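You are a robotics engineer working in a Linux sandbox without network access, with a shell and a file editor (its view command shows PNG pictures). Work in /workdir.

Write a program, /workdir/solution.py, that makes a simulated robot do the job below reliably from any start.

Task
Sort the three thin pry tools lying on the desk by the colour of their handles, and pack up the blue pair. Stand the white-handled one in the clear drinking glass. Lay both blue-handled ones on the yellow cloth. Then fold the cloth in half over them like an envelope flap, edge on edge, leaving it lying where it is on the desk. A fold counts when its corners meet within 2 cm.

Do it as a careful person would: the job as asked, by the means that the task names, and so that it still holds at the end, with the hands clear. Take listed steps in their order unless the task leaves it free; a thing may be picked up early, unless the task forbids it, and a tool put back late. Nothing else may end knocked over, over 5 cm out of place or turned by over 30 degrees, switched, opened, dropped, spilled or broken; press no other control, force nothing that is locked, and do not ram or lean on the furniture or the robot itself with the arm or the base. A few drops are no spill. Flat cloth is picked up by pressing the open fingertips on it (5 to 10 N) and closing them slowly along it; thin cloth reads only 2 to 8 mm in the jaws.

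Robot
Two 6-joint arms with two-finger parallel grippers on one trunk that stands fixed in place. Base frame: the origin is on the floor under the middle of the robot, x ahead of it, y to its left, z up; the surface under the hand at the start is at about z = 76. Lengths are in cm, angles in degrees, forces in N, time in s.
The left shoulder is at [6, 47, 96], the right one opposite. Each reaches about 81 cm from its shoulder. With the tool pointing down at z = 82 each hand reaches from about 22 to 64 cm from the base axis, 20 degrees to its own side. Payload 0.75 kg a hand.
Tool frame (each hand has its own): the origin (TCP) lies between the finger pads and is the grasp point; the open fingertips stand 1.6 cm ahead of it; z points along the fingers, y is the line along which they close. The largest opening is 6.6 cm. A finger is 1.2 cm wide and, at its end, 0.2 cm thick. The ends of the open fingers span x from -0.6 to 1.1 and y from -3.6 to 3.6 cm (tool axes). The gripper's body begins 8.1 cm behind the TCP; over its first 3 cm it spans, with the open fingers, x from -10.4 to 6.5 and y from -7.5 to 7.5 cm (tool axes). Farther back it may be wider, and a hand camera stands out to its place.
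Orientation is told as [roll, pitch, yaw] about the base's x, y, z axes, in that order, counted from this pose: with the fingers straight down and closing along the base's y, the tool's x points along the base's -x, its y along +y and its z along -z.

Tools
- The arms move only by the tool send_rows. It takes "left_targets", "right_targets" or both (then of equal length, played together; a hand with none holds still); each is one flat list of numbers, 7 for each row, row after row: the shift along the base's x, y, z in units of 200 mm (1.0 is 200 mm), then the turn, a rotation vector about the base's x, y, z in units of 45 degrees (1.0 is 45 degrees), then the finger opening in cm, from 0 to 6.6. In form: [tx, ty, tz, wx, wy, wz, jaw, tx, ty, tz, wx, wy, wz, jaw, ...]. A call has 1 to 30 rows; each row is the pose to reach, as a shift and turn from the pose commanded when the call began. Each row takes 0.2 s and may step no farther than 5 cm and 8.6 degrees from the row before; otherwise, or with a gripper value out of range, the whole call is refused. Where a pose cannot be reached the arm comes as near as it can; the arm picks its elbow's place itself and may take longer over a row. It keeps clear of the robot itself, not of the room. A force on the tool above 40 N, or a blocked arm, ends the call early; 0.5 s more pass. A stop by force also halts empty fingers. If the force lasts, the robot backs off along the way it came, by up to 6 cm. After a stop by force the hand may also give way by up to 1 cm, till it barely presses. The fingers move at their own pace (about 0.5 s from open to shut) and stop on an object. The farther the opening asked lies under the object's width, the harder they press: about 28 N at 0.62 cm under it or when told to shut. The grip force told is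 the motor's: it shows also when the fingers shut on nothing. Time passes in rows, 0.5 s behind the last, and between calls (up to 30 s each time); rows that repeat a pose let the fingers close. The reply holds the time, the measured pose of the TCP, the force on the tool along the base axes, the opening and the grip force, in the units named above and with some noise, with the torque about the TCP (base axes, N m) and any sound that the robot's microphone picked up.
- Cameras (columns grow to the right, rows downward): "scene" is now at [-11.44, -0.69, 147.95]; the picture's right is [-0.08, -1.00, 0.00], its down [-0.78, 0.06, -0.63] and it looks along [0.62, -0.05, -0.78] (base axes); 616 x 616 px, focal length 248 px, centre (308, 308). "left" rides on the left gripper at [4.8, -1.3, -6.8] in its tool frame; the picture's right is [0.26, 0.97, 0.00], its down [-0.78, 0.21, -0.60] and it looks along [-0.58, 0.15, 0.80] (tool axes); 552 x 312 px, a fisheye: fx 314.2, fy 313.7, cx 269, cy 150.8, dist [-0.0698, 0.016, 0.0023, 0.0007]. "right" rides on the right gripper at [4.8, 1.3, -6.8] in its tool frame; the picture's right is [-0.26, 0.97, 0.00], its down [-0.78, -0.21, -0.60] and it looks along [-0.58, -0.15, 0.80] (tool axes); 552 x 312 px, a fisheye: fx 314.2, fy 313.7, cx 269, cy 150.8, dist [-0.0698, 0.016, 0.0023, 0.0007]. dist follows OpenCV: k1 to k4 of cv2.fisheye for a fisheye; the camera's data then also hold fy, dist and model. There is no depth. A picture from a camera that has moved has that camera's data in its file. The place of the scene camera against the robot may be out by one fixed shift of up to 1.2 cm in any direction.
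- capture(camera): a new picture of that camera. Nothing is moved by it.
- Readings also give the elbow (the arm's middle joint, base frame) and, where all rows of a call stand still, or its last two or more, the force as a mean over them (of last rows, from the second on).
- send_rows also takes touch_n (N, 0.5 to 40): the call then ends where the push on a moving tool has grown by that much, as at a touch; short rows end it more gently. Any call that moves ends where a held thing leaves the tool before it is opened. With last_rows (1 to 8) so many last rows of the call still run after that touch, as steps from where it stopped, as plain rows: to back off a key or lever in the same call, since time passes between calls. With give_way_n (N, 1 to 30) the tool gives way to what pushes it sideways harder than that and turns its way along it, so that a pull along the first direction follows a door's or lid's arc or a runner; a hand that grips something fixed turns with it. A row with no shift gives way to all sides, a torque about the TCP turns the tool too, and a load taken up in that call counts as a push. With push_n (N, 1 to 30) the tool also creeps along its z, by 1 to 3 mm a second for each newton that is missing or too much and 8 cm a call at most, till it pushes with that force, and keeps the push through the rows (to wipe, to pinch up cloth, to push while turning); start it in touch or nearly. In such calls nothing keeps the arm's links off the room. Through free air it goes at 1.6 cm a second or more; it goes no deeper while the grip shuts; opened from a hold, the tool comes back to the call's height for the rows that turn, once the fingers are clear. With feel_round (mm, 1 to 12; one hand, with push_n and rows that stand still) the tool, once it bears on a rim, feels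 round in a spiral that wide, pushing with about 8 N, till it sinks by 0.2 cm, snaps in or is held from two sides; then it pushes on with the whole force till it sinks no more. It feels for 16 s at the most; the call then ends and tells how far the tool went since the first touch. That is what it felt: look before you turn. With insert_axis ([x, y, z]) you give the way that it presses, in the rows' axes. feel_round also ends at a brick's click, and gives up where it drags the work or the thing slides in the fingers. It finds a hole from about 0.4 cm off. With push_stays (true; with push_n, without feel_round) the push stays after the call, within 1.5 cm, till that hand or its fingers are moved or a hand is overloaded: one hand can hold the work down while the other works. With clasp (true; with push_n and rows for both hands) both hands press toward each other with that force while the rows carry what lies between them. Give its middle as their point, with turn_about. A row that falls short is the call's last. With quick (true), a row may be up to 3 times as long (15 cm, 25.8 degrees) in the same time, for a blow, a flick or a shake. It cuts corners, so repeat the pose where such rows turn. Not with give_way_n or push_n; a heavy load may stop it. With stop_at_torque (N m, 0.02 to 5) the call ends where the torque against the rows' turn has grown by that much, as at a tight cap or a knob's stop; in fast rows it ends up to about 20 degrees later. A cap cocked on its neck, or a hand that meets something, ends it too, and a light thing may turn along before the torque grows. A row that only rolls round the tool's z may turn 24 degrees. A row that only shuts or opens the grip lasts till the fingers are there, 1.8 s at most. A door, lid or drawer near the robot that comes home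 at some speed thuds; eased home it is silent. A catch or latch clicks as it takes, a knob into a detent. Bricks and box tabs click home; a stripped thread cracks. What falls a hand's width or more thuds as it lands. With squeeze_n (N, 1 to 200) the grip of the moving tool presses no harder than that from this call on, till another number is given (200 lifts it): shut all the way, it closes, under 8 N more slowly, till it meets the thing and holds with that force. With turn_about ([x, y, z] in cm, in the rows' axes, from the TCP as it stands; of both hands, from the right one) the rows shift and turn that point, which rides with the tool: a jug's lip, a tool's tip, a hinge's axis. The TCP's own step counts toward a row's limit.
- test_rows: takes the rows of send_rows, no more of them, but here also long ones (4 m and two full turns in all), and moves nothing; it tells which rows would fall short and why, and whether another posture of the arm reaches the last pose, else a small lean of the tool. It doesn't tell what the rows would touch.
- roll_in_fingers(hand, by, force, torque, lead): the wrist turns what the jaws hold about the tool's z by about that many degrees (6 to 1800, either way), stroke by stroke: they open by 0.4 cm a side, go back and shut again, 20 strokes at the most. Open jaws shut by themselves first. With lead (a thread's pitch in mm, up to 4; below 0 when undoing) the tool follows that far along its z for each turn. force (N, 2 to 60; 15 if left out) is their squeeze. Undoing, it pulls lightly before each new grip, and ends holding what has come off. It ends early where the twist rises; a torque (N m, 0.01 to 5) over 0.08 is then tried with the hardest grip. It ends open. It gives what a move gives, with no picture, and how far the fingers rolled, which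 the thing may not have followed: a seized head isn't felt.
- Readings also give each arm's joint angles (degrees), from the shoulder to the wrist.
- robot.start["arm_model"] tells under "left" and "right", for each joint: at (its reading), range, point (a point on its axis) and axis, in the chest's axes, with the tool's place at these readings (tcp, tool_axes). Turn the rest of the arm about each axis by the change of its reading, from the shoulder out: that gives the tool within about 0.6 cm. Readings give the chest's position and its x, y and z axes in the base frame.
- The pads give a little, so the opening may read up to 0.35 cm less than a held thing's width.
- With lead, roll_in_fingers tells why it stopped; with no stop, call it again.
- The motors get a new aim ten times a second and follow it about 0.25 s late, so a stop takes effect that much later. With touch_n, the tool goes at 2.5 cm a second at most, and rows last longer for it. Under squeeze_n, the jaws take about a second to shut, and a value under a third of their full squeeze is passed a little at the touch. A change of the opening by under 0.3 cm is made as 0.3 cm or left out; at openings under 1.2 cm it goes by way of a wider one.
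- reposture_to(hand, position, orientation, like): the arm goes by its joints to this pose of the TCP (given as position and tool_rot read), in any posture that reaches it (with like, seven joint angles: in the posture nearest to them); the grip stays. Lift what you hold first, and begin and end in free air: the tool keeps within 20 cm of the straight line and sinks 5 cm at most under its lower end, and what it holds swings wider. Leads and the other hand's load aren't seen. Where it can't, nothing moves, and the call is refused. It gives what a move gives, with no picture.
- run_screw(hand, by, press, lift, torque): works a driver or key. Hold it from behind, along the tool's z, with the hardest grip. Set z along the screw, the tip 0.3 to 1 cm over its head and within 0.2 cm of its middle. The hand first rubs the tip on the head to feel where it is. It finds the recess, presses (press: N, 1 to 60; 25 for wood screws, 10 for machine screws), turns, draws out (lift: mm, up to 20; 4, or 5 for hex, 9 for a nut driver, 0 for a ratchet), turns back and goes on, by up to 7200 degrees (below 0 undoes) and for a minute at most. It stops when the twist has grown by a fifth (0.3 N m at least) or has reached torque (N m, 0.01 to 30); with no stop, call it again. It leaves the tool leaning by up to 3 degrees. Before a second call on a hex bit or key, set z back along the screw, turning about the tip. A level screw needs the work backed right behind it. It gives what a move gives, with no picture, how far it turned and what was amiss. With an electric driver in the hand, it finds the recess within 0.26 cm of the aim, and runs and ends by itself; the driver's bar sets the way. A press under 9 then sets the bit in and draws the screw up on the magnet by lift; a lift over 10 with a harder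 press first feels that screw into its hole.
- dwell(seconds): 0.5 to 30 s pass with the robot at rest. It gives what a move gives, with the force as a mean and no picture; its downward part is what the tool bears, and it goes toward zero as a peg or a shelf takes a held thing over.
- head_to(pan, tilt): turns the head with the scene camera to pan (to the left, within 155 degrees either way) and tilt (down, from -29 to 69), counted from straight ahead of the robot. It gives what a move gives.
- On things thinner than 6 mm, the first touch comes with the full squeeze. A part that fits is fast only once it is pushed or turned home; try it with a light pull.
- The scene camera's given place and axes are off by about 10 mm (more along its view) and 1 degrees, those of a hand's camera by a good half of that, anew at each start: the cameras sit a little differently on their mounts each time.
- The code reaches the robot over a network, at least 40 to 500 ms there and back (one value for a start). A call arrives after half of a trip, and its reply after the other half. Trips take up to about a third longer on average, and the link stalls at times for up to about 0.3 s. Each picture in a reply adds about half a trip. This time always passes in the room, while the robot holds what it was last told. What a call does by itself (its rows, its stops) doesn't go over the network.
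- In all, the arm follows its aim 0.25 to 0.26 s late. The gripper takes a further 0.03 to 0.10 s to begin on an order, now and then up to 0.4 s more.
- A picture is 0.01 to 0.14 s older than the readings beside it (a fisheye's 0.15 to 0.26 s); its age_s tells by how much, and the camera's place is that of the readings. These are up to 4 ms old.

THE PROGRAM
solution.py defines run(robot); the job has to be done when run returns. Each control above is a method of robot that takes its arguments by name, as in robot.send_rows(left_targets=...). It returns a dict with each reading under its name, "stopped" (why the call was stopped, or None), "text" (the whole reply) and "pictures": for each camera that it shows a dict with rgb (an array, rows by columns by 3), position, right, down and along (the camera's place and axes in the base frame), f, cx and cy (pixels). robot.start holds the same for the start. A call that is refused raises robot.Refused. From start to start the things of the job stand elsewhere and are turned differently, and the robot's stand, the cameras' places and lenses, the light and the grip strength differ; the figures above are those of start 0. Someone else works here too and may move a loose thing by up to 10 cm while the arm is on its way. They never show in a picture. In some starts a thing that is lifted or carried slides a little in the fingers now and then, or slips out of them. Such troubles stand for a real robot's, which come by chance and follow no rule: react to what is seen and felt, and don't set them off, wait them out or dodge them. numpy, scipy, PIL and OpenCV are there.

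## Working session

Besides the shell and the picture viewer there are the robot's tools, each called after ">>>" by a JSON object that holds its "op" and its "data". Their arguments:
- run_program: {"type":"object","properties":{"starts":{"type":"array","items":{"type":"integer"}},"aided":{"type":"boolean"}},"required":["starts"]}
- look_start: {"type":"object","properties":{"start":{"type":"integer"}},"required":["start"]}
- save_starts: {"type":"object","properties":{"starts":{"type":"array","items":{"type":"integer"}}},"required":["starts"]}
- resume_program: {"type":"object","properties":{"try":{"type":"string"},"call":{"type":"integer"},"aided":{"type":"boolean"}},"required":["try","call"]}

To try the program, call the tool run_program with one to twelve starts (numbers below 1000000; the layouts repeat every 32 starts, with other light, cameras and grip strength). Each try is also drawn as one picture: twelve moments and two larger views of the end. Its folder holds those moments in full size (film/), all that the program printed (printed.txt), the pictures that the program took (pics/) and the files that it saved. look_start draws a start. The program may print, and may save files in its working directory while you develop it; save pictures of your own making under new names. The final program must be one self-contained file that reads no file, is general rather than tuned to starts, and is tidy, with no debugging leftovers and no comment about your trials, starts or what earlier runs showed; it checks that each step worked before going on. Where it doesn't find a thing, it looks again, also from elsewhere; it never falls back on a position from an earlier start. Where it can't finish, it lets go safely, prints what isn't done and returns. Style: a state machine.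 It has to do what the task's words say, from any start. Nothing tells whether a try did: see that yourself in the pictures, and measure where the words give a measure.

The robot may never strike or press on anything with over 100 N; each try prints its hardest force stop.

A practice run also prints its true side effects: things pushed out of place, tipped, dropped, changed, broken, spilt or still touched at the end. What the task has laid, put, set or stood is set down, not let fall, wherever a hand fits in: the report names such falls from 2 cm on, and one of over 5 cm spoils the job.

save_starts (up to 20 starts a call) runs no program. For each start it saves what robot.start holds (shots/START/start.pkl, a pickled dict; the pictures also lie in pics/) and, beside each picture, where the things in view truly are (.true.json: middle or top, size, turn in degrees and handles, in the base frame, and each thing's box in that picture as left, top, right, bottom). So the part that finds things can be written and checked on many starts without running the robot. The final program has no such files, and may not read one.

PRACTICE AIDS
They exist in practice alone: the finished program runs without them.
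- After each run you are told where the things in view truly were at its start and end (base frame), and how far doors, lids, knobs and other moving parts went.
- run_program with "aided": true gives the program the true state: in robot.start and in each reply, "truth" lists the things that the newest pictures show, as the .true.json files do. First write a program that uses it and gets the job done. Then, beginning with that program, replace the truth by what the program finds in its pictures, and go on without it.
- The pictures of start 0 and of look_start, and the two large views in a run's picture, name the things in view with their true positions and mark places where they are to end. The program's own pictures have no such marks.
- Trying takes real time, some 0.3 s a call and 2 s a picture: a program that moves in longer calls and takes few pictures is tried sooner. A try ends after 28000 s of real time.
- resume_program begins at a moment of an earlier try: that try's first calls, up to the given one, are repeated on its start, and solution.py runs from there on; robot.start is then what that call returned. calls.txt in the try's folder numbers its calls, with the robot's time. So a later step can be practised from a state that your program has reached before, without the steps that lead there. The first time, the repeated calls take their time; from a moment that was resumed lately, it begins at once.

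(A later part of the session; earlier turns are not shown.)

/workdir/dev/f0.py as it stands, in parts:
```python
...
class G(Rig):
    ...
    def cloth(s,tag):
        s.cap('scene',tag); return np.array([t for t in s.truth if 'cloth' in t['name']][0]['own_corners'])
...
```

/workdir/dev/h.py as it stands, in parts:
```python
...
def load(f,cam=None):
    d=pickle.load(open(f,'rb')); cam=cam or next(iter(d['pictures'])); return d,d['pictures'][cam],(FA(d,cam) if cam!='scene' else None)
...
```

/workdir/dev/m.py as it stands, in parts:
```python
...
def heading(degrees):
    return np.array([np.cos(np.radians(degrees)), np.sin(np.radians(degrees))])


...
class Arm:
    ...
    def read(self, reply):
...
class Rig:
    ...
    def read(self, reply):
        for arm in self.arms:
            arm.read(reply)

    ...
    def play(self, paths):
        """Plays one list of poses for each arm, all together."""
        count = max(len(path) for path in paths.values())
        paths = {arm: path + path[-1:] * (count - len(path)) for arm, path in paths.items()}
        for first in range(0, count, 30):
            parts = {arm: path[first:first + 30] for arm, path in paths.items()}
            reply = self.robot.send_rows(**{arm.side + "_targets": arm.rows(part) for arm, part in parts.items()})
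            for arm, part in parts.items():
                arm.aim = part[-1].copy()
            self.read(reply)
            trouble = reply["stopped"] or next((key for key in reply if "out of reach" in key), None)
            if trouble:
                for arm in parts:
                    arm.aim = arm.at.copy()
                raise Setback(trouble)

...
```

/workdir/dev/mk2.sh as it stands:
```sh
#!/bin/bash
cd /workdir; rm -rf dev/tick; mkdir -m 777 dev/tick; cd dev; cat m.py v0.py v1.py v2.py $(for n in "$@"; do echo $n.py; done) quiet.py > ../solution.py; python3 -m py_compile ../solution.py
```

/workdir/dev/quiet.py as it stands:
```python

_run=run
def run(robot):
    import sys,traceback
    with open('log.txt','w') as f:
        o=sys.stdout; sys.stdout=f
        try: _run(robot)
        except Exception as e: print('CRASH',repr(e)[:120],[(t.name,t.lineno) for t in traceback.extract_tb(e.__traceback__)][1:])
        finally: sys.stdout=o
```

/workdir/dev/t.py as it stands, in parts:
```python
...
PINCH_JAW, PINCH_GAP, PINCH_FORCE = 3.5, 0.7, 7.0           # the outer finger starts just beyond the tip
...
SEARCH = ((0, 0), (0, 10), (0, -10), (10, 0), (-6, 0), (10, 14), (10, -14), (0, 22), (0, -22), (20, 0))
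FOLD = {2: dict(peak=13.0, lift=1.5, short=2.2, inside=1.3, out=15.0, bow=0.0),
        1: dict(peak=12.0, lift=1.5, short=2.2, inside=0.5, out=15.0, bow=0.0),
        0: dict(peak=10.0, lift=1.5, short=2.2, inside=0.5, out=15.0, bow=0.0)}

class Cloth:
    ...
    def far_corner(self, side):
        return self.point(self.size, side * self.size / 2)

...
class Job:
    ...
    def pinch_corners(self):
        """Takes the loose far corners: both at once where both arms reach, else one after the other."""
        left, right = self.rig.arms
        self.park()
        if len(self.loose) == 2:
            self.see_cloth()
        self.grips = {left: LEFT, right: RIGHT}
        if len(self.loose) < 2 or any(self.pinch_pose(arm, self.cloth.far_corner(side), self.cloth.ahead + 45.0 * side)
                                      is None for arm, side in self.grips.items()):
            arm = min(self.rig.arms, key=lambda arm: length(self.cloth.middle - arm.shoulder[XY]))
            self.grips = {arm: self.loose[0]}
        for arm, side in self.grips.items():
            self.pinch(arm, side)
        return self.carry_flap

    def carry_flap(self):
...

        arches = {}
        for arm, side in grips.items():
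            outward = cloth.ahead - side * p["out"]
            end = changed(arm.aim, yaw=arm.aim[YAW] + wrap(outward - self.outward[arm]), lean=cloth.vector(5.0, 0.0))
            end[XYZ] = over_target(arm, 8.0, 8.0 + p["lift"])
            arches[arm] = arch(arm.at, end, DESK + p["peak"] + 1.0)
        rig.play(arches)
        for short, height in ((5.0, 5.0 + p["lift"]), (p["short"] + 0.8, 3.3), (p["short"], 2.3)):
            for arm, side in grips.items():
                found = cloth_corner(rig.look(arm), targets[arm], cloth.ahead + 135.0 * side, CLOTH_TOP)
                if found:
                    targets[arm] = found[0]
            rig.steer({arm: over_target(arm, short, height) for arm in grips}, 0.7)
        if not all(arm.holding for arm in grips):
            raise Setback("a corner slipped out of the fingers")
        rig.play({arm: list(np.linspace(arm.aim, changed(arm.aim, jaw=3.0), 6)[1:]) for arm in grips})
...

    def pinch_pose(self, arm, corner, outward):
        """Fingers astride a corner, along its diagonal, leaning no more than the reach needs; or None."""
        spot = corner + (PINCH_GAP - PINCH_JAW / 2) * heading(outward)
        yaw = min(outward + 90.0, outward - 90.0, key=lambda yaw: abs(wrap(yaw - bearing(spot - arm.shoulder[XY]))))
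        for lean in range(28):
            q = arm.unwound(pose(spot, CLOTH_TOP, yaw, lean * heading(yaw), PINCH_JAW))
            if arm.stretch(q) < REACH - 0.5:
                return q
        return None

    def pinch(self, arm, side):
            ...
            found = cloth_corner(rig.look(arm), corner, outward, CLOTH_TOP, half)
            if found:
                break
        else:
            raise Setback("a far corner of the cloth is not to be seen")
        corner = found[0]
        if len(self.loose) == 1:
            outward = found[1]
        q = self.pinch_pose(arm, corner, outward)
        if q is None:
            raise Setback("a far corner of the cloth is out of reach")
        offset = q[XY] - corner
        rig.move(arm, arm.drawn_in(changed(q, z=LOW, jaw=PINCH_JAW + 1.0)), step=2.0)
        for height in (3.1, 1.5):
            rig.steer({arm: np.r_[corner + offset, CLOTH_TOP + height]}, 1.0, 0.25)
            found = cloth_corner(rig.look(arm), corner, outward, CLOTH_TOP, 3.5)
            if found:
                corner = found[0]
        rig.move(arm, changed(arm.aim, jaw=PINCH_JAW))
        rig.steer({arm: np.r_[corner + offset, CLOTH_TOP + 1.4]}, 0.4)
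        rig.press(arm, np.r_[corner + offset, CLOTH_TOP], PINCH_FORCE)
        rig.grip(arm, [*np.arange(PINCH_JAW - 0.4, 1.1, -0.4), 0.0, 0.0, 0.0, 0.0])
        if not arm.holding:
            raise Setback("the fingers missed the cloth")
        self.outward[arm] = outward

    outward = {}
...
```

View /workdir/dev/a.png

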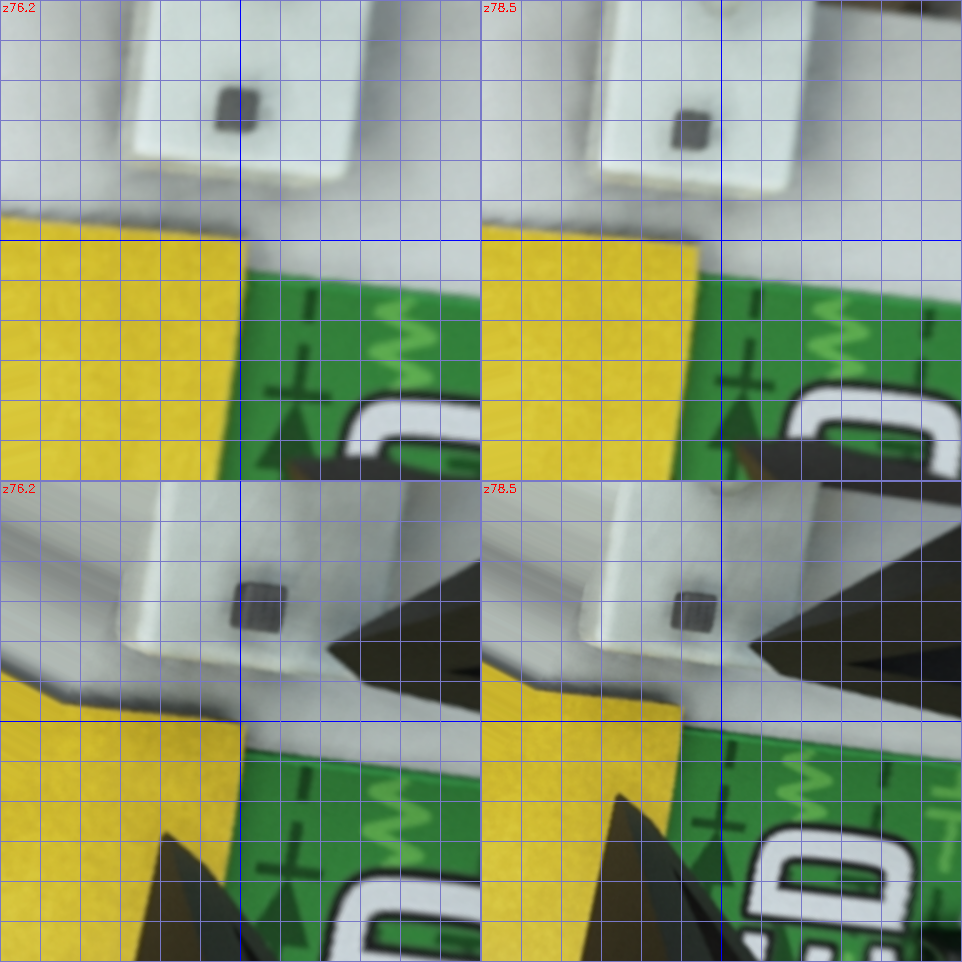

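```bash
cd /workdir; python3 - <<'E'
s=open('dev/t.py').read()
s=s.replace('''FOLD = {2: dict(peak=13.0, lift=1.5, short=2.2, inside=1.3, out=15.0, bow=0.0),
        1: dict(peak=12.0, lift=1.5, short=2.2, inside=0.5, out=15.0, bow=0.0),
        0: dict(peak=10.0, lift=1.5, short=2.2, inside=0.5, out=15.0, bow=0.0)}''','''FOLD = {2: dict(peak=13.0, lift=1.5, short=2.2, inside=1.3, out=15.0, angle=25.0, inset=0.6, low=2.3),
        1: dict(peak=12.0, lift=1.5, short=2.2, inside=0.5, out=15.0, angle=25.0, inset=0.6, low=2.3),
        0: dict(peak=10.0, lift=1.5, short=2.2, inside=0.5, out=15.0, angle=25.0, inset=0.6, low=2.3)}''')
s=s.replace('''self.pinch_pose(arm, self.cloth.far_corner(side), self.cloth.ahead + 45.0 * side)''','''self.pinch_pose(arm, self.cloth.far_corner(side), self.cloth.ahead + FOLD[2]["angle"] * side, side, 0.6)''')
s=s.replace('''    def pinch_pose(self, arm, corner, outward):''','''    def pinch_pose(self, arm, corner, outward, side, inset):''')
s=s.replace('''        spot = corner + (PINCH_GAP - PINCH_JAW / 2) * heading(outward)
''','''        spot = corner + (PINCH_GAP - PINCH_JAW / 2) * heading(outward) + inset * heading(outward - 90.0 * side)
''')
s=s.replace('''        q = self.pinch_pose(arm, corner, outward)
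''','''        p = FOLD[len(self.grips) + len(self.loose) - 2]
        closing = outward - side * (45.0 - p["angle"])
        q = self.pinch_pose(arm, corner, closing, side, p["inset"])
''')
s=s.replace('''        self.outward[arm] = outward
''','''        self.outward[arm] = closing
''')
s=s.replace('''(p["short"] + 0.8, 3.3), (p["short"], 2.3))''','''(p["short"] + 0.8, p["low"] + 1.0), (p["short"], p["low"]))''')
open('dev/t.py','w').write(s)
E
cat > dev/p.py <<'E'
ONLY_FOLD=True
PAR=[dict(angle2=30,inset2=0.5,out2=10,inside2=1.0,short2=1.8),
     dict(angle2=15,inset2=0.8,out2=5,inside2=1.0,short2=1.8),
     dict(angle2=22,inset2=0.6,out2=0,inside2=1.0,short2=1.8),
     dict(angle2=5,inset2=1.0,out2=0,inside2=1.0,short2=1.8)]
E
bash dev/mk2.sh t d p
```

```text
(no output)
```

>>> {"op": "run_program", "data": {"starts": [0,1,2,3,4,6,7,13], "aided": true}}

```text
start 0: the program ran to its end; ended at 180 s after 155 calls; force stops 0; side effects: none; picture: runs/026_start0/film.png
truly, at the start (base frame, cm): pry tool middle [30.3, 24.0, 76.4], turned -90.0 degrees; beaker top [47.5, 18.4, 77.2], turned -120.0 degrees; pry tool middle [30.3, 19.0, 76.4], turned -90.0 degrees; microfibre cloth middle [40.3, -7.3, 76.3], its own corners [[23.8, 9.7, 76.3], [23.5, -22.7, 76.4], [55.8, -23.5, 76.5], [56.0, 8.7, 76.7]], 100% lying open; pry tool middle [30.3, 14.0, 76.4], turned -90.0 degrees; right desk area top [40.2, -7.2, 76.0], turned -90.0 degrees; rinsing glass middle [47.5, 18.4, 80.6], turned -120.0 degrees; task lamp switch middle [54.6, -26.2, 78.8], slid to 0.0 (shut 0.0, open 0.7); joystick middle [66.9, 14.8, 89.3], turned to -0.0 degrees (shut 0.0, open -12.0); coin button middle [67.9, 27.0, 87.5], slid to -0.0 (shut 0.0, open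 0.3); start button middle [64.6, 7.4, 81.1], slid to -0.0 (shut 0.0, open 0.3); select button middle [67.5, 2.4, 81.1], slid to -0.0 (shut 0.0, open 0.3); b button middle [72.7, 3.9, 85.8], slid to -0.0 (shut 0.0, open 0.3); arcade control panel middle [72.1, 8.9, 85.3], turned to -0.0 degrees (shut 0.0, open 75.0); screen link lead middle [78.6, 31.4, 98.8]; a button middle [74.9, 0.8, 86.0], slid to -0.0 (shut 0.0, open 0.3)
truly, at the end (base frame, cm): pry tool middle [30.3, 24.0, 76.4], turned -90.0 degrees; pry tool middle [30.3, 19.0, 76.4], turned -90.0 degrees; microfibre cloth middle [30.8, -6.9, 76.6], its own corners [[23.0, 9.0, 76.3], [24.9, -23.2, 76.4], [21.8, -22.1, 76.5], [22.5, 9.9, 77.0]], 54% lying open; pry tool middle [30.3, 14.0, 76.4], turned -90.0 degrees; right desk area top [40.2, -7.2, 76.0], turned -90.0 degrees; rinsing glass middle [46.9, 18.9, 80.6], turned -123.0 degrees; joystick middle [66.9, 14.8, 89.3], turned to -0.0 degrees (shut 0.0, open -12.0); blue nippers middle [63.2, 45.8, 76.7], turned -129.0 degrees; circuit board middle [65.9, 39.8, 76.9], turned -38.0 degrees
truly, parts that move: task lamp switch slides from 0 (shut) to 7 (open) mm: 0 at the start, 0 to 0 on the way, 0 at the end; joystick turns from 0 (shut) to -12 (open) degrees: -0 at the start, -0 to -0 on the way, -0 at the end; coin button slides from 0 (shut) to 3 (open) mm: -0 at the start, -0 to -0 on the way, -0 at the end; start button slides from 0 (shut) to 3 (open) mm: -0 at the start, -0 to -0 on the way, -0 at the end; select button slides from 0 (shut) to 3 (open) mm: -0 at the start, -0 to -0 on the way, -0 at the end; b button slides from 0 (shut) to 3 (open) mm: -0 at the start, -0 to -0 on the way, -0 at the end; arcade control panel turns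 from 0 (shut) to 75 (open) degrees: -0 at the start, -0 to -0 on the way, -0 at the end; a button slides from 0 (shut) to 3 (open) mm: -0 at the start, -0 to -0 on the way, -0 at the end

start 1: the program ran to its end; ended at 146 s after 108 calls; force stops 0; side effects: none; picture: runs/026_start1/film.png
truly, at the start (base frame, cm): pry tool middle [30.3, 24.0, 76.4], turned -90.0 degrees; beaker top [46.5, 26.8, 77.2], turned 30.0 degrees; pry tool middle [30.3, 19.0, 76.4], turned -90.0 degrees; microfibre cloth middle [40.3, -7.3, 76.3], its own corners [[23.8, 9.7, 76.3], [23.5, -22.7, 76.4], [55.8, -23.5, 76.5], [56.0, 8.7, 76.7]], 100% lying open; pry tool middle [30.3, 14.0, 76.4], turned -90.0 degrees; right desk area top [40.2, -7.2, 76.0], turned -90.0 degrees; rinsing glass middle [46.5, 26.8, 80.6], turned 30.0 degrees; joystick middle [66.9, 14.8, 89.3], turned to -0.0 degrees (shut 0.0, open -12.0); coin button middle [67.9, 27.0, 87.5], slid to -0.0 (shut 0.0, open 0.3); task lamp switch middle [54.6, -26.2, 78.8], slid to 0.0 (shut 0.0, open 0.7); start button middle [64.6, 7.4, 81.1], slid to -0.0 (shut 0.0, open 0.3); select button middle [67.5, 2.4, 81.1], slid to -0.0 (shut 0.0, open 0.3); b button middle [72.7, 3.9, 85.8], slid to -0.0 (shut 0.0, open 0.3); screen link lead middle [78.6, 31.4, 98.8]; arcade control panel middle [72.1, 8.9, 85.3], turned to -0.0 degrees (shut 0.0, open 75.0); nippers handle middle [60.3, 46.7, 76.7], turned to -0.0 degrees (shut 0.0, open 14.0)
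truly, at the end (base frame, cm): pry tool middle [30.3, 24.0, 76.4], turned -90.0 degrees; beaker top [46.5, 26.8, 77.2], turned 30.0 degrees; pry tool middle [30.3, 19.0, 76.4], turned -90.0 degrees; microfibre cloth middle [31.0, -6.8, 76.6], its own corners [[25.4, 10.0, 76.3], [24.0, -22.3, 76.3], [21.1, -21.7, 75.2], [23.7, 10.3, 76.3]], 56% lying open; pry tool middle [30.3, 14.0, 76.4], turned -90.0 degrees; right desk area top [40.2, -7.2, 76.0], turned -90.0 degrees; rinsing glass middle [46.5, 26.8, 80.6], turned 30.0 degrees; joystick middle [66.9, 14.8, 89.3], turned to -0.0 degrees (shut 0.0, open -12.0); nippers handle middle [60.3, 46.7, 76.7], turned to -0.0 degrees (shut 0.0, open 14.0); blue nippers middle [63.2, 45.8, 76.7], turned -129.0 degrees; circuit board middle [65.9, 39.8, 76.9], turned -38.0 degrees
truly, parts that move: joystick turns from 0 (shut) to -12 (open) degrees: -0 at the start, -0 to -0 on the way, -0 at the end; coin button slides from 0 (shut) to 3 (open) mm: -0 at the start, -0 to -0 on the way, -0 at the end; task lamp switch slides from 0 (shut) to 7 (open) mm: 0 at the start, 0 to 0 on the way, 0 at the end; start button slides from 0 (shut) to 3 (open) mm: -0 at the start, -0 to -0 on the way, -0 at the end; select button slides from 0 (shut) to 3 (open) mm: -0 at the start, -0 to -0 on the way, -0 at the end; b button slides from 0 (shut) to 3 (open) mm: -0 at the start, -0 to -0 on the way, -0 at the end; arcade control panel turns from 0 (shut) to 75 (open) degrees: -0 at the start, -0 to -0 on the way, -0 at the end; nippers handle turns from 0 (shut) to 14 (open) degrees: -0 at the start, -0 to -0 on the way, -0 at the end

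start 2: the program ran to its end; ended at 144 s after 103 calls; force stops 0; side effects: none; picture: runs/026_start2/film.png
truly, at the start (base frame, cm): pry tool middle [30.3, 24.0, 76.4], turned -90.0 degrees; beaker top [45.8, 24.4, 77.2], turned -28.0 degrees; pry tool middle [30.3, 19.0, 76.4], turned -90.0 degrees; microfibre cloth middle [40.3, -7.3, 76.3], its own corners [[23.8, 9.7, 76.3], [23.5, -22.7, 76.4], [55.8, -23.5, 76.5], [56.0, 8.8, 76.7]], 100% lying open; pry tool middle [30.3, 14.0, 76.4], turned -90.0 degrees; right desk area top [40.2, -7.2, 76.0], turned -90.0 degrees; rinsing glass middle [45.8, 24.4, 80.6], turned -28.0 degrees; joystick middle [66.9, 14.8, 89.3], turned to -0.0 degrees (shut 0.0, open -12.0); start button middle [64.6, 7.4, 81.1], slid to -0.0 (shut 0.0, open 0.3); coin button middle [67.9, 27.0, 87.5], slid to -0.0 (shut 0.0, open 0.3); select button middle [67.5, 2.5, 81.1], slid to -0.0 (shut 0.0, open 0.3); b button middle [72.7, 3.9, 85.8], slid to -0.0 (shut 0.0, open 0.3); arcade control panel middle [72.1, 8.9, 85.3], turned to -0.0 degrees (shut 0.0, open 75.0); a button middle [74.9, 0.8, 86.0], slid to -0.0 (shut 0.0, open 0.3); r button middle [76.2, -2.8, 85.6], slid to -0.0 (shut 0.0, open 0.3); y button middle [75.7, 5.8, 87.4], slid to -0.0 (shut 0.0, open 0.3)
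truly, at the end (base frame, cm): pry tool middle [30.3, 24.0, 76.4], turned -90.0 degrees; beaker top [45.8, 24.4, 77.2], turned -28.0 degrees; pry tool middle [30.3, 19.0, 76.4], turned -90.0 degrees; microfibre cloth middle [32.0, -6.6, 76.6], its own corners [[25.0, 10.0, 76.3], [24.7, -22.4, 76.4], [22.8, -21.6, 76.8], [24.6, 10.4, 76.8]], 53% lying open; pry tool middle [30.3, 14.0, 76.4], turned -90.0 degrees; right desk area top [40.2, -7.2, 76.0], turned -90.0 degrees; rinsing glass middle [45.8, 24.4, 80.6], turned -28.0 degrees; joystick middle [66.9, 14.8, 89.3], turned to -0.0 degrees (shut 0.0, open -12.0); blue nippers middle [63.2, 45.8, 76.7], turned -129.0 degrees; circuit board middle [65.9, 39.8, 76.9], turned -38.0 degrees
truly, parts that move: joystick turns from 0 (shut) to -12 (open) degrees: -0 at the start, -0 to -0 on the way, -0 at the end; start button slides from 0 (shut) to 3 (open) mm: -0 at the start, -0 to -0 on the way, -0 at the end; coin button slides from 0 (shut) to 3 (open) mm: -0 at the start, -0 to -0 on the way, -0 at the end; select button slides from 0 (shut) to 3 (open) mm: -0 at the start, -0 to -0 on the way, -0 at the end; b button slides from 0 (shut) to 3 (open) mm: -0 at the start, -0 to -0 on the way, -0 at the end; arcade control panel turns from 0 (shut) to 75 (open) degrees: -0 at the start, -0 to -0 on the way, -0 at the end; a button slides from 0 (shut) to 3 (open) mm: -0 at the start, -0 to -0 on the way, -0 at the end; r button slides from 0 (shut) to 3 (open) mm: -0 at the start, -0 to -0 on the way, -0 at the end

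start 3: the program ran to its end; ended at 320 s after 173 calls; force stops 0; side effects: none; picture: runs/026_start3/film.png
truly, at the start (base frame, cm): pry tool middle [30.3, 24.0, 76.4], turned -90.0 degrees; beaker top [42.7, 26.3, 77.2], turned -88.0 degrees; pry tool middle [30.3, 19.0, 76.4], turned -90.0 degrees; microfibre cloth middle [40.3, -7.3, 76.3], its own corners [[23.8, 9.7, 76.3], [23.5, -22.7, 76.4], [55.8, -23.5, 76.5], [56.0, 8.8, 76.7]], 100% lying open; pry tool middle [30.3, 14.0, 76.4], turned -90.0 degrees; right desk area top [40.2, -7.2, 76.0], turned -90.0 degrees; rinsing glass middle [42.7, 26.3, 80.6], turned -88.0 degrees; task lamp switch middle [54.6, -26.2, 78.8], slid to 0.0 (shut 0.0, open 0.7); start button middle [64.6, 7.4, 81.1], slid to -0.0 (shut 0.0, open 0.3); joystick middle [66.9, 14.8, 89.3], turned to -0.0 degrees (shut 0.0, open -12.0); select button middle [67.5, 2.5, 81.1], slid to -0.0 (shut 0.0, open 0.3); coin button middle [67.9, 27.0, 87.5], slid to -0.0 (shut 0.0, open 0.3); b button middle [72.7, 3.9, 85.8], slid to -0.0 (shut 0.0, open 0.3); arcade control panel middle [72.1, 8.9, 85.3], turned to -0.0 degrees (shut 0.0, open 75.0); a button middle [74.9, 0.8, 86.0], slid to -0.0 (shut 0.0, open 0.3); r button middle [76.2, -2.8, 85.6], slid to -0.0 (shut 0.0, open 0.3)
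truly, at the end (base frame, cm): pry tool middle [30.3, 24.0, 76.4], turned -90.0 degrees; pry tool middle [30.3, 19.0, 76.4], turned -90.0 degrees; microfibre cloth middle [25.4, -4.9, 76.5], its own corners [[25.0, 10.1, 76.3], [25.3, -22.2, 76.4], [23.2, -18.7, 76.2], [30.2, 12.5, 76.3]], 31% lying open; pry tool middle [30.3, 14.0, 76.4], turned -90.0 degrees; right desk area top [40.2, -7.2, 76.0], turned -90.0 degrees; rinsing glass middle [42.7, 26.3, 80.6], turned -88.0 degrees; joystick middle [67.5, 14.9, 89.3], turned to -0.1 degrees (shut 0.0, open -12.0); monitor power button middle [73.3, -39.6, 100.6], slid to -0.0 (shut 0.0, open 0.2); circuit board middle [65.9, 39.8, 76.9], turned -38.0 degrees
truly, parts that move: task lamp switch slides from 0 (shut) to 7 (open) mm: 0 at the start, 0 to 0 on the way, 0 at the end; start button slides from 0 (shut) to 3 (open) mm: -0 at the start, -0 to -0 on the way, -0 at the end; joystick turns from 0 (shut) to -12 (open) degrees: -0 at the start, -0.1 to -0 on the way, -0.1 at the end; select button slides from 0 (shut) to 3 (open) mm: -0 at the start, -0 to -0 on the way, -0 at the end; coin button slides from 0 (shut) to 3 (open) mm: -0 at the start, -0 to -0 on the way, -0 at the end; b button slides from 0 (shut) to 3 (open) mm: -0 at the start, -0 to -0 on the way, -0 at the end; arcade control panel turns from 0 (shut) to 75 (open) degrees: -0 at the start, -0 to -0 on the way, -0 at the end; a button slides from 0 (shut) to 3 (open) mm: -0 at the start, -0 to -0 on the way, -0 at the end

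start 4: the program ran to its end; ended at 238 s after 151 calls; force stops 0; side effects: none; picture: runs/026_start4/film.png
truly, at the start (base frame, cm): pry tool middle [30.3, 24.0, 76.4], turned -90.0 degrees; beaker top [47.6, 23.1, 77.2], turned -37.0 degrees; pry tool middle [30.3, 19.0, 76.4], turned -90.0 degrees; microfibre cloth middle [40.3, -7.3, 76.3], its own corners [[23.8, 9.7, 76.3], [23.5, -22.7, 76.4], [55.8, -23.5, 76.5], [56.0, 8.8, 76.7]], 100% lying open; pry tool middle [30.3, 14.0, 76.4], turned -90.0 degrees; right desk area top [40.2, -7.2, 76.0], turned -90.0 degrees; rinsing glass middle [47.6, 23.1, 80.6], turned -37.0 degrees; coin button middle [67.9, 27.0, 87.5], slid to -0.0 (shut 0.0, open 0.3); joystick middle [66.9, 14.8, 89.3], turned to -0.0 degrees (shut 0.0, open -12.0); nippers handle middle [60.3, 46.7, 76.7], turned to -0.0 degrees (shut 0.0, open 14.0); blue nippers middle [63.2, 45.8, 76.7], turned -129.0 degrees; circuit board middle [65.9, 39.8, 76.9], turned -38.0 degrees; screen link lead middle [78.6, 31.4, 98.8]; video plug middle [69.1, 42.5, 76.8], turned -38.0 degrees; board power plug middle [70.2, 41.0, 76.7], turned -38.0 degrees; start button middle [64.6, 7.4, 81.1], slid to -0.0 (shut 0.0, open 0.3)
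truly, at the end (base frame, cm): pry tool middle [30.3, 24.0, 76.4], turned -90.0 degrees; beaker top [47.6, 23.1, 77.2], turned -37.0 degrees; pry tool middle [30.3, 19.0, 76.4], turned -90.0 degrees; microfibre cloth middle [31.7, -7.3, 76.6], its own corners [[23.9, 8.9, 76.3], [25.3, -23.4, 76.4], [22.8, -22.7, 76.5], [23.9, 9.0, 76.9]], 53% lying open; pry tool middle [30.3, 14.0, 76.4], turned -90.0 degrees; right desk area top [40.2, -7.2, 76.0], turned -90.0 degrees; rinsing glass middle [47.6, 23.1, 80.6], turned -37.0 degrees; joystick middle [66.9, 14.8, 89.3], turned to -0.0 degrees (shut 0.0, open -12.0); monitor power button middle [73.3, -39.6, 100.6], slid to -0.0 (shut 0.0, open 0.2); nippers handle middle [60.3, 46.7, 76.7], turned to -0.0 degrees (shut 0.0, open 14.0); blue nippers middle [63.2, 45.8, 76.7], turned -129.0 degrees
truly, parts that move: coin button slides from 0 (shut) to 3 (open) mm: -0 at the start, -0 to -0 on the way, -0 at the end; joystick turns from 0 (shut) to -12 (open) degrees: -0 at the start, -0 to -0 on the way, -0 at the end; nippers handle turns from 0 (shut) to 14 (open) degrees: -0 at the start, -0 to -0 on the way, -0 at the end; start button slides from 0 (shut) to 3 (open) mm: -0 at the start, -0 to -0 on the way, -0 at the end; select button slides from 0 (shut) to 3 (open) mm: -0 at the start, -0 to -0 on the way, -0 at the end; b button slides from 0 (shut) to 3 (open) mm: -0 at the start, -0 to -0 on the way, -0 at the end; a button slides from 0 (shut) to 3 (open) mm: -0 at the start, -0 to -0 on the way, -0 at the end; arcade control panel turns from 0 (shut) to 75 (open) degrees: -0 at the start, -0 to -0 on the way, -0 at the end

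start 6: the program ran to its end; ended at 135 s after 110 calls; force stops 0; side effects: none; picture: runs/026_start6/film.png
truly, at the start (base frame, cm): pry tool middle [30.3, 24.0, 76.4], turned -90.0 degrees; beaker top [48.2, 25.9, 77.2], turned 95.0 degrees; pry tool middle [30.3, 19.0, 76.4], turned -90.0 degrees; microfibre cloth middle [40.3, -7.3, 76.3], its own corners [[23.8, 9.7, 76.3], [23.5, -22.7, 76.4], [55.8, -23.5, 76.5], [56.0, 8.8, 76.7]], 100% lying open; pry tool middle [30.3, 14.0, 76.4], turned -90.0 degrees; right desk area top [40.2, -7.2, 76.0], turned -90.0 degrees; rinsing glass middle [48.2, 25.9, 80.6], turned 95.0 degrees; task lamp switch middle [54.6, -26.2, 78.8], slid to 0.0 (shut 0.0, open 0.7); start button middle [64.6, 7.4, 81.1], slid to -0.0 (shut 0.0, open 0.3); select button middle [67.5, 2.5, 81.1], slid to -0.0 (shut 0.0, open 0.3); joystick middle [66.9, 14.8, 89.3], turned to -0.0 degrees (shut 0.0, open -12.0); b button middle [72.7, 3.9, 85.8], slid to -0.0 (shut 0.0, open 0.3); coin button middle [67.9, 27.0, 87.5], slid to -0.0 (shut 0.0, open 0.3); arcade control panel middle [72.1, 8.9, 85.3], turned to -0.0 degrees (shut 0.0, open 75.0); a button middle [74.9, 0.8, 86.0], slid to -0.0 (shut 0.0, open 0.3); r button middle [76.2, -2.8, 85.6], slid to -0.0 (shut 0.0, open 0.3)
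truly, at the end (base frame, cm): pry tool middle [30.3, 24.0, 76.4], turned -90.0 degrees; beaker top [48.2, 25.9, 77.2], turned 95.0 degrees; pry tool middle [30.3, 19.0, 76.4], turned -90.0 degrees; microfibre cloth middle [32.5, -6.6, 76.6], its own corners [[24.8, 9.8, 76.3], [25.5, -22.6, 76.5], [23.8, -21.6, 78.2], [24.9, 9.0, 77.0]], 52% lying open; pry tool middle [30.3, 14.0, 76.4], turned -90.0 degrees; right desk area top [40.2, -7.2, 76.0], turned -90.0 degrees; rinsing glass middle [48.2, 25.9, 80.6], turned 95.0 degrees; joystick middle [66.9, 14.8, 89.3], turned to -0.0 degrees (shut 0.0, open -12.0); monitor power button middle [73.3, -39.6, 100.6], slid to -0.0 (shut 0.0, open 0.2); blue nippers middle [63.2, 45.8, 76.7], turned -129.0 degrees; circuit board middle [65.9, 39.8, 76.9], turned -38.0 degrees
truly, parts that move: task lamp switch slides from 0 (shut) to 7 (open) mm: 0 at the start, 0 to 0 on the way, 0 at the end; start button slides from 0 (shut) to 3 (open) mm: -0 at the start, -0 to -0 on the way, -0 at the end; select button slides from 0 (shut) to 3 (open) mm: -0 at the start, -0 to -0 on the way, -0 at the end; joystick turns from 0 (shut) to -12 (open) degrees: -0 at the start, -0 to -0 on the way, -0 at the end; b button slides from 0 (shut) to 3 (open) mm: -0 at the start, -0 to -0 on the way, -0 at the end; coin button slides from 0 (shut) to 3 (open) mm: -0 at the start, -0 to -0 on the way, -0 at the end; arcade control panel turns from 0 (shut) to 75 (open) degrees: -0 at the start, -0 to -0 on the way, -0 at the end; a button slides from 0 (shut) to 3 (open) mm: -0 at the start, -0 to -0 on the way, -0 at the end

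start 7: the program ran to its end; ended at 227 s after 186 calls; force stops 0; side effects: none; picture: runs/026_start7/film.png
truly, at the start (base frame, cm): pry tool middle [30.3, 24.0, 76.4], turned -90.0 degrees; beaker top [46.4, 25.4, 77.2], turned 50.0 degrees; pry tool middle [30.3, 19.0, 76.4], turned -90.0 degrees; microfibre cloth middle [40.3, -7.3, 76.3], its own corners [[23.8, 9.7, 76.3], [23.5, -22.7, 76.4], [55.8, -23.5, 76.5], [56.0, 8.8, 76.7]], 100% lying open; pry tool middle [30.3, 14.0, 76.4], turned -90.0 degrees; right desk area top [40.2, -7.2, 76.0], turned -90.0 degrees; rinsing glass middle [46.4, 25.4, 80.6], turned 50.0 degrees; coin button middle [67.9, 27.0, 87.5], slid to -0.0 (shut 0.0, open 0.3); nippers handle middle [60.3, 46.7, 76.7], turned to -0.0 degrees (shut 0.0, open 14.0); blue nippers middle [63.2, 45.8, 76.7], turned -129.0 degrees; task lamp switch middle [54.6, -26.2, 78.8], slid to 0.0 (shut 0.0, open 0.7); circuit board middle [65.9, 39.8, 76.9], turned -38.0 degrees; joystick middle [66.9, 14.8, 89.3], turned to -0.0 degrees (shut 0.0, open -12.0); screen link lead middle [78.6, 31.4, 98.8]; video plug middle [69.1, 42.5, 76.8], turned -38.0 degrees; start button middle [64.6, 7.4, 81.1], slid to -0.0 (shut 0.0, open 0.3)
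truly, at the end (base frame, cm): pry tool middle [30.3, 24.0, 76.4], turned -90.0 degrees; beaker top [46.4, 25.4, 77.2], turned 50.0 degrees; pry tool middle [30.3, 19.0, 76.4], turned -90.0 degrees; microfibre cloth middle [33.1, -8.0, 76.6], its own corners [[26.4, 9.3, 76.3], [21.9, -22.8, 76.4], [21.9, -20.0, 77.4], [32.4, 10.1, 76.3]], 55% lying open; pry tool middle [30.3, 14.0, 76.4], turned -90.0 degrees; right desk area top [40.2, -7.2, 76.0], turned -90.0 degrees; rinsing glass middle [46.4, 25.4, 80.6], turned 50.0 degrees; coin button middle [67.9, 27.0, 87.5], slid to -0.0 (shut 0.0, open 0.3); monitor power button middle [73.3, -39.6, 100.6], slid to -0.0 (shut 0.0, open 0.2); joystick middle [66.9, 14.8, 89.3], turned to -0.0 degrees (shut 0.0, open -12.0); blue nippers middle [63.2, 45.8, 76.7], turned -129.0 degrees; circuit board middle [65.9, 39.8, 76.9], turned -38.0 degrees
truly, parts that move: coin button slides from 0 (shut) to 3 (open) mm: -0 at the start, -0 to -0 on the way, -0 at the end; nippers handle turns from 0 (shut) to 14 (open) degrees: -0 at the start, -0 to -0 on the way, -0 at the end; task lamp switch slides from 0 (shut) to 7 (open) mm: 0 at the start, 0 to 0 on the way, 0 at the end; joystick turns from 0 (shut) to -12 (open) degrees: -0 at the start, -0 to -0 on the way, -0 at the end; start button slides from 0 (shut) to 3 (open) mm: -0 at the start, -0 to -0 on the way, -0 at the end; monitor power button slides from 0 (shut) to 2 (open) mm: -0 at the start, -0 to -0 on the way, -0 at the end; select button slides from 0 (shut) to 3 (open) mm: -0 at the start, -0 to -0 on the way, -0 at the end; b button slides from 0 (shut) to 3 (open) mm: -0 at the start, -0 to -0 on the way, -0 at the end

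start 13: the program ran to its end; ended at 111 s after 73 calls; force stops 1, the hardest at 40 N; side effects: none; picture: runs/026_start13/film.png
truly, at the start (base frame, cm): pry tool middle [30.3, 24.0, 76.4], turned -90.0 degrees; beaker top [43.3, 19.8, 77.2], turned 85.0 degrees; pry tool middle [30.3, 19.0, 76.4], turned -90.0 degrees; microfibre cloth middle [40.3, -7.3, 76.3], its own corners [[23.8, 9.7, 76.3], [23.5, -22.7, 76.4], [55.8, -23.5, 76.5], [56.0, 8.8, 76.7]], 100% lying open; pry tool middle [30.3, 14.0, 76.4], turned -90.0 degrees; right desk area top [40.2, -7.2, 76.0], turned -90.0 degrees; rinsing glass middle [43.3, 19.8, 80.6], turned 85.0 degrees; joystick middle [66.9, 14.8, 89.3], turned to -0.0 degrees (shut 0.0, open -12.0); start button middle [64.6, 7.4, 81.1], slid to -0.0 (shut 0.0, open 0.3); coin button middle [67.9, 27.0, 87.5], slid to -0.0 (shut 0.0, open 0.3); select button middle [67.5, 2.5, 81.1], slid to -0.0 (shut 0.0, open 0.3); b button middle [72.7, 3.9, 85.8], slid to -0.0 (shut 0.0, open 0.3); arcade control panel middle [72.1, 8.9, 85.3], turned to -0.0 degrees (shut 0.0, open 75.0); a button middle [74.9, 0.8, 86.0], slid to -0.0 (shut 0.0, open 0.3); r button middle [76.2, -2.8, 85.6], slid to -0.0 (shut 0.0, open 0.3); y button middle [75.7, 5.8, 87.4], slid to -0.0 (shut 0.0, open 0.3)
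truly, at the end (base frame, cm): pry tool middle [30.2, 23.9, 76.3], turned -90.0 degrees; beaker top [43.3, 19.8, 77.2], turned 85.0 degrees; pry tool middle [30.3, 19.1, 76.3], turned -90.0 degrees; microfibre cloth middle [36.7, 22.6, 79.1], its own corners [[20.9, 32.8, 76.3], [36.5, 4.7, 76.4], [49.1, 20.3, 78.2], [31.8, 37.6, 76.5]], 49% lying open; pry tool middle [30.2, 14.4, 76.3], turned -90.0 degrees; right desk area top [40.2, -7.2, 76.0], turned -90.0 degrees; joystick middle [67.0, 14.9, 89.3], turned to -0.1 degrees (shut 0.0, open -12.0); nippers handle middle [60.3, 46.7, 76.7], turned to -0.0 degrees (shut 0.0, open 14.0); monitor power button middle [73.3, -39.6, 100.6], slid to -0.0 (shut 0.0, open 0.2); blue nippers middle [63.2, 45.8, 76.7], turned -129.0 degrees; circuit board middle [65.9, 39.8, 76.9], turned -38.0 degrees
truly, parts that move: joystick turns from 0 (shut) to -12 (open) degrees: -0 at the start, -0.1 to -0 on the way, -0.1 at the end; start button slides from 0 (shut) to 3 (open) mm: -0 at the start, -0 to -0 on the way, -0 at the end; coin button slides from 0 (shut) to 3 (open) mm: -0 at the start, -0 to -0 on the way, -0 at the end; select button slides from 0 (shut) to 3 (open) mm: -0 at the start, -0 to -0 on the way, -0 at the end; b button slides from 0 (shut) to 3 (open) mm: -0 at the start, -0 to -0 on the way, -0 at the end; arcade control panel turns from 0 (shut) to 75 (open) degrees: -0 at the start, -0 to -0 on the way, -0 at the end; a button slides from 0 (shut) to 3 (open) mm: -0 at the start, -0 to -0 on the way, -0 at the end; r button slides from 0 (shut) to 3 (open) mm: -0 at the start, -0 to -0 on the way, -0 at the end
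```

```bash
cd /workdir; for d in runs/026_*; do echo "$d: $(cat $d/log.txt | cut -c1-170 | sed "s/'//g")"; done
```

```text
runs/026_start0: 1 {angle2: 15, inset2: 0.8, out2: 5, inside2: 1.0, short2: 1.8}
pinch_corners: no touch at the height of the desk
z 78.3 76.6 [0.7, 0.7] LAID [-0.5  0.9  0.7] [-3.1  1.2  0.1] 1.2 3.3 low [23.  9.] [ 24.9 -23.2] Done.
runs/026_start1: 5 {angle2: 15, inset2: 0.8, out2: 5, inside2: 1.0, short2: 1.8}
z 77.6 76.8 [0.48, 0.36] LAID [-1.7  0.3  0. ] [-2.9  0.6 -1.1] 1.7 3.2 low [25.4 10. ] [ 24.  -22.3] Not done: fold the cloth
runs/026_start13: 0 {angle2: 30, inset2: 0.5, out2: 10, inside2: 1.0, short2: 1.8}
pinch_corners: stopped in row 1 (right hand): the force on the tool passed its limit at 40 N (the readings are from after the stop); the commanded pose is now the measure
pinch_corners: left hand out of reach, approached as far as the arm can
pinch_corners: left hand out of reach, approached as far as the arm can
pinch_corners: left hand out of reach, approached as far as the arm can
pinch_corners: left hand out of reach, approached as far as the arm can
pinch_corners: left hand out of reach, approached as far as the arm can
Not done: fold the cloth
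runs/026_start2: 3 {angle2: 5, inset2: 1.0, out2: 0, inside2: 1.0, short2: 1.8}
z 77.5 76.6 [0.51, 0.74] LAID [-0.4  0.4  0.5] [-1.9  0.8  0.4] 0.8 2.1 low [25. 10.] [ 24.7 -22.4] Done.
runs/026_start3: 6 {angle2: 22, inset2: 0.6, out2: 0, inside2: 1.0, short2: 1.8}
z 77.7 77.1 [0.45, 0.62] carry_flap: stopped in row 30 (right hand): the held thing left the tool; the commanded pose is now the measured one
z 78.6 77.3 [0.4, 0.42] carry_flap: right hand out of reach, approached as far as the arm can
pinch_corners: left hand out of reach, approached as far as the arm can
pinch_corners: left hand out of reach, approached as far as the arm can
pinch_corners: left hand out of reach, approached as far as the arm can
pinch_corners: left hand out of reach, approached as far as the arm can
pinch_corners: left hand out of reach, approached as far as the arm can
pinch_corners: left hand out of reach, approached as far as the arm can
Not done: fold the cloth
runs/026_start4: 2 {angle2: 22, inset2: 0.6, out2: 0, inside2: 1.0, short2: 1.8}
pinch_corners: no touch at the height of the desk
z 77.7 76.6 [0.27, 0.49] LAID [0.  0.1 0.6] [-2.5  0.8  0.1] 0.6 2.6 low [23.9  8.9] [ 25.3 -23.4] Done.
runs/026_start6: 4 {angle2: 30, inset2: 0.5, out2: 10, inside2: 1.0, short2: 1.8}
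z 77.9 77.5 [0.25, 0.25] LAID [ 0.1 -0.8  0.7] [-1.7  1.   1.7] 1.1 2.6 low [24.8  9.8] [ 25.5 -22.6] Done.
runs/026_start7: 7 {angle2: 5, inset2: 1.0, out2: 0, inside2: 1.0, short2: 1.8}
z 76.7 76.9 [0.36] LAID [ 24.7 -16.9   0.2] [ 1.8 -1.2  2.4] 29.9 3.2 low [26.3  9.3] [ 21.9 -22.8] z 77.4 78.7 [0.24] carry_flap: right hand out of reach, approached as 
pinch_corners: right hand out of reach, approached as far as the arm can
pinch_corners: right hand out of reach, approached as far as the arm can
pinch_corners: a far corner of the cloth is not to be seen
pinch_corners: a far corner of the cloth is not to be seen
pinch_corners: a far corner of the cloth is not to be seen
pinch_corners: a far corner of the cloth is not to be seen
Not done: fold the cloth
```

```bash
cd /workdir; ls runs/026_start13 runs/026_start13/film | tr '\n' ' '; cat runs/026_start13/calls.txt | tr '\n' ';' | sed 's/send_rows/S/g; s/ s / /g' | cut -c1-1200; python3 - <<'E'
import pickle,glob
for f in sorted(glob.glob('runs/026_start13/cap_*pinch*.pkl'))+sorted(glob.glob('runs/026_start0/cap_*pinch*.pkl')):
    d=pickle.load(open(f,'rb')); s=f.split('_')[-1][:-4]
    print(f[14:], d['time_s'], d[s+'_position'], d[s+'_tool_rot'], d[s+'_ft_force'], d[s+'_finger_gap'])
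E
```

```text
runs/026_start13: calls.txt cap_00_seecloth_scene.pkl cap_01_seecloth_scene.pkl cap_02_checkcamera_right.pkl cap_03_checkcamera_left.pkl cap_04_alignscenecamera_left.pkl cap_05_seecloth_scene.pkl cap_06_pinch_left.pkl cap_07_pinch_left.pkl cap_08_pinch_left.pkl cap_09_pinch_right.pkl cap_10_pinch_right.pkl cap_11_seecloth_scene.pkl cap_12_seecloth_scene.pkl cap_13_seecloth_scene.pkl cap_14_seecloth_scene.pkl cap_15_seecloth_scene.pkl cap_16_seecloth_scene.pkl film film.png log.txt pics printed.txt solution.py  runs/026_start13/film: 00_0s.png 01_4s.png 02_19s.png 03_36s.png 04_49s.png 05_60s.png 06_68s.png 07_77s.png 08_85s.png 09_94s.png 10_102s.png 11_111s.png 1 2.6 S;2 2.7 capture;3 4.1 head_to;4 4.2 capture;5 7.6 S;6 8.4 S;7 8.5 capture;8 12.0 S;9 15.6 S;10 16.4 S;11 16.5 capture;12 19.2 S;13 20.0 S;14 20.1 capture;15 23.4 S;16 23.5 capture;17 27.1 S;18 27.9 S;19 28.1 capture;20 30.0 S;21 30.8 S;22 31.6 S;23 32.4 S;24 33.2 S;25 33.4 capture;26 34.2 S;27 35.0 S;28 35.9 S;29 36.0 capture;30 37.0 S;31 38.2 S;32 39.5 S;33 40.7 S;34 41.9 S;35 43.1 S;36 44.3 S;37 45.5 S;38 49.0 S;39 51.8 S;40 52.6 S;41 52.7 capture;42 54.6 S;43 55.4 S;44 56.2 S;45 57.0 S;46 57.8 S;47 58.6 S;48 58.7 capture;49 59.6 S;50 60.6 S;51 63.5 S;52 67.5 S;53 67.6 capture;54 69.0 head_to;55 69.2 capture;56 73.0 S;57 76.5 S;58 76.6 capture;59 80.5 S;60 81.6 S;61 85.0 S;62 85.1 capture;63 88.9 S;64 90.0 S;65 93.4 S;66 93.5 capture;67 97.4 S;68 98.6 S;69 102.0 S;70 102.2 capture;71 106.0 S;72 107.4 S;73 110.8 S;
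13/cap_06_pinch_left.pkl 27.9 [51.73, 11.82, 88.18] [-0.8, -10.4, -36.1] [2.9, -0.9, 4.8] 6.6
13/cap_07_pinch_left.pkl 33.2 [55.53, 7.71, 80.76] [-0.8, -19.2, -60.9] [3.2, -3.1, 5.0] 4.5
13/cap_08_pinch_left.pkl 35.9 [55.91, 7.77, 79.34] [-1.0, -19.0, -60.9] [-23.3, 15.6, 3.6] 4.5
13/cap_09_pinch_right.pkl 52.6 [53.89, -24.52, 90.11] [1.1, 4.6, 23.7] [6.1, 3.6, 5.8] 6.6
13/cap_10_pinch_right.pkl 58.6 [55.25, -23.85, 80.88] [1.5, -0.5, 59.0] [-2.1, -0.5, 5.2] 4.5
0/cap_04_pinch_left.pkl 21.5 [51.18, 11.51, 88.44] [-0.7, -7.4, -36.7] [3.9, -1.5, 6.9] 6.59
0/cap_05_pinch_left.pkl 32.8 [54.96, 7.69, 80.88] [-1.3, -19.9, -74.7] [10.6, -6.8, 2.7] 4.51
0/cap_06_pinch_left.pkl 35.3 [55.74, 7.54, 79.32] [-1.3, -19.9, -74.8] [-26.8, 18.2, 2.7] 4.51
0/cap_08_pinch_left.pkl 73.6 [50.25, 12.03, 88.5] [-0.7, -7.4, -36.8] [3.7, -2.7, 5.4] 6.59
0/cap_09_pinch_left.pkl 78.9 [53.32, 8.37, 80.84] [-1.0, -13.2, -73.8] [6.9, -5.6, 4.0] 4.51
0/cap_10_pinch_left.pkl 81.4 [53.67, 8.42, 79.34] [-1.2, -13.0, -73.8] [-25.4, 18.0, 2.3] 4.51
0/cap_11_pinch_right.pkl 111.9 [52.75, -23.35, 89.84] [1.1, 4.6, 24.8] [7.0, 2.6, 5.5] 6.59
0/cap_12_pinch_right.pkl 121.9 [55.77, -21.89, 80.77] [2.1, 0.0, 75.8] [11.5, 6.1, 2.6] 4.51
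0/cap_13_pinch_right.pkl 124.4 [55.85, -21.13, 79.48] [2.1, 0.1, 75.8] [-24.0, -12.9, 2.1] 4.51
```

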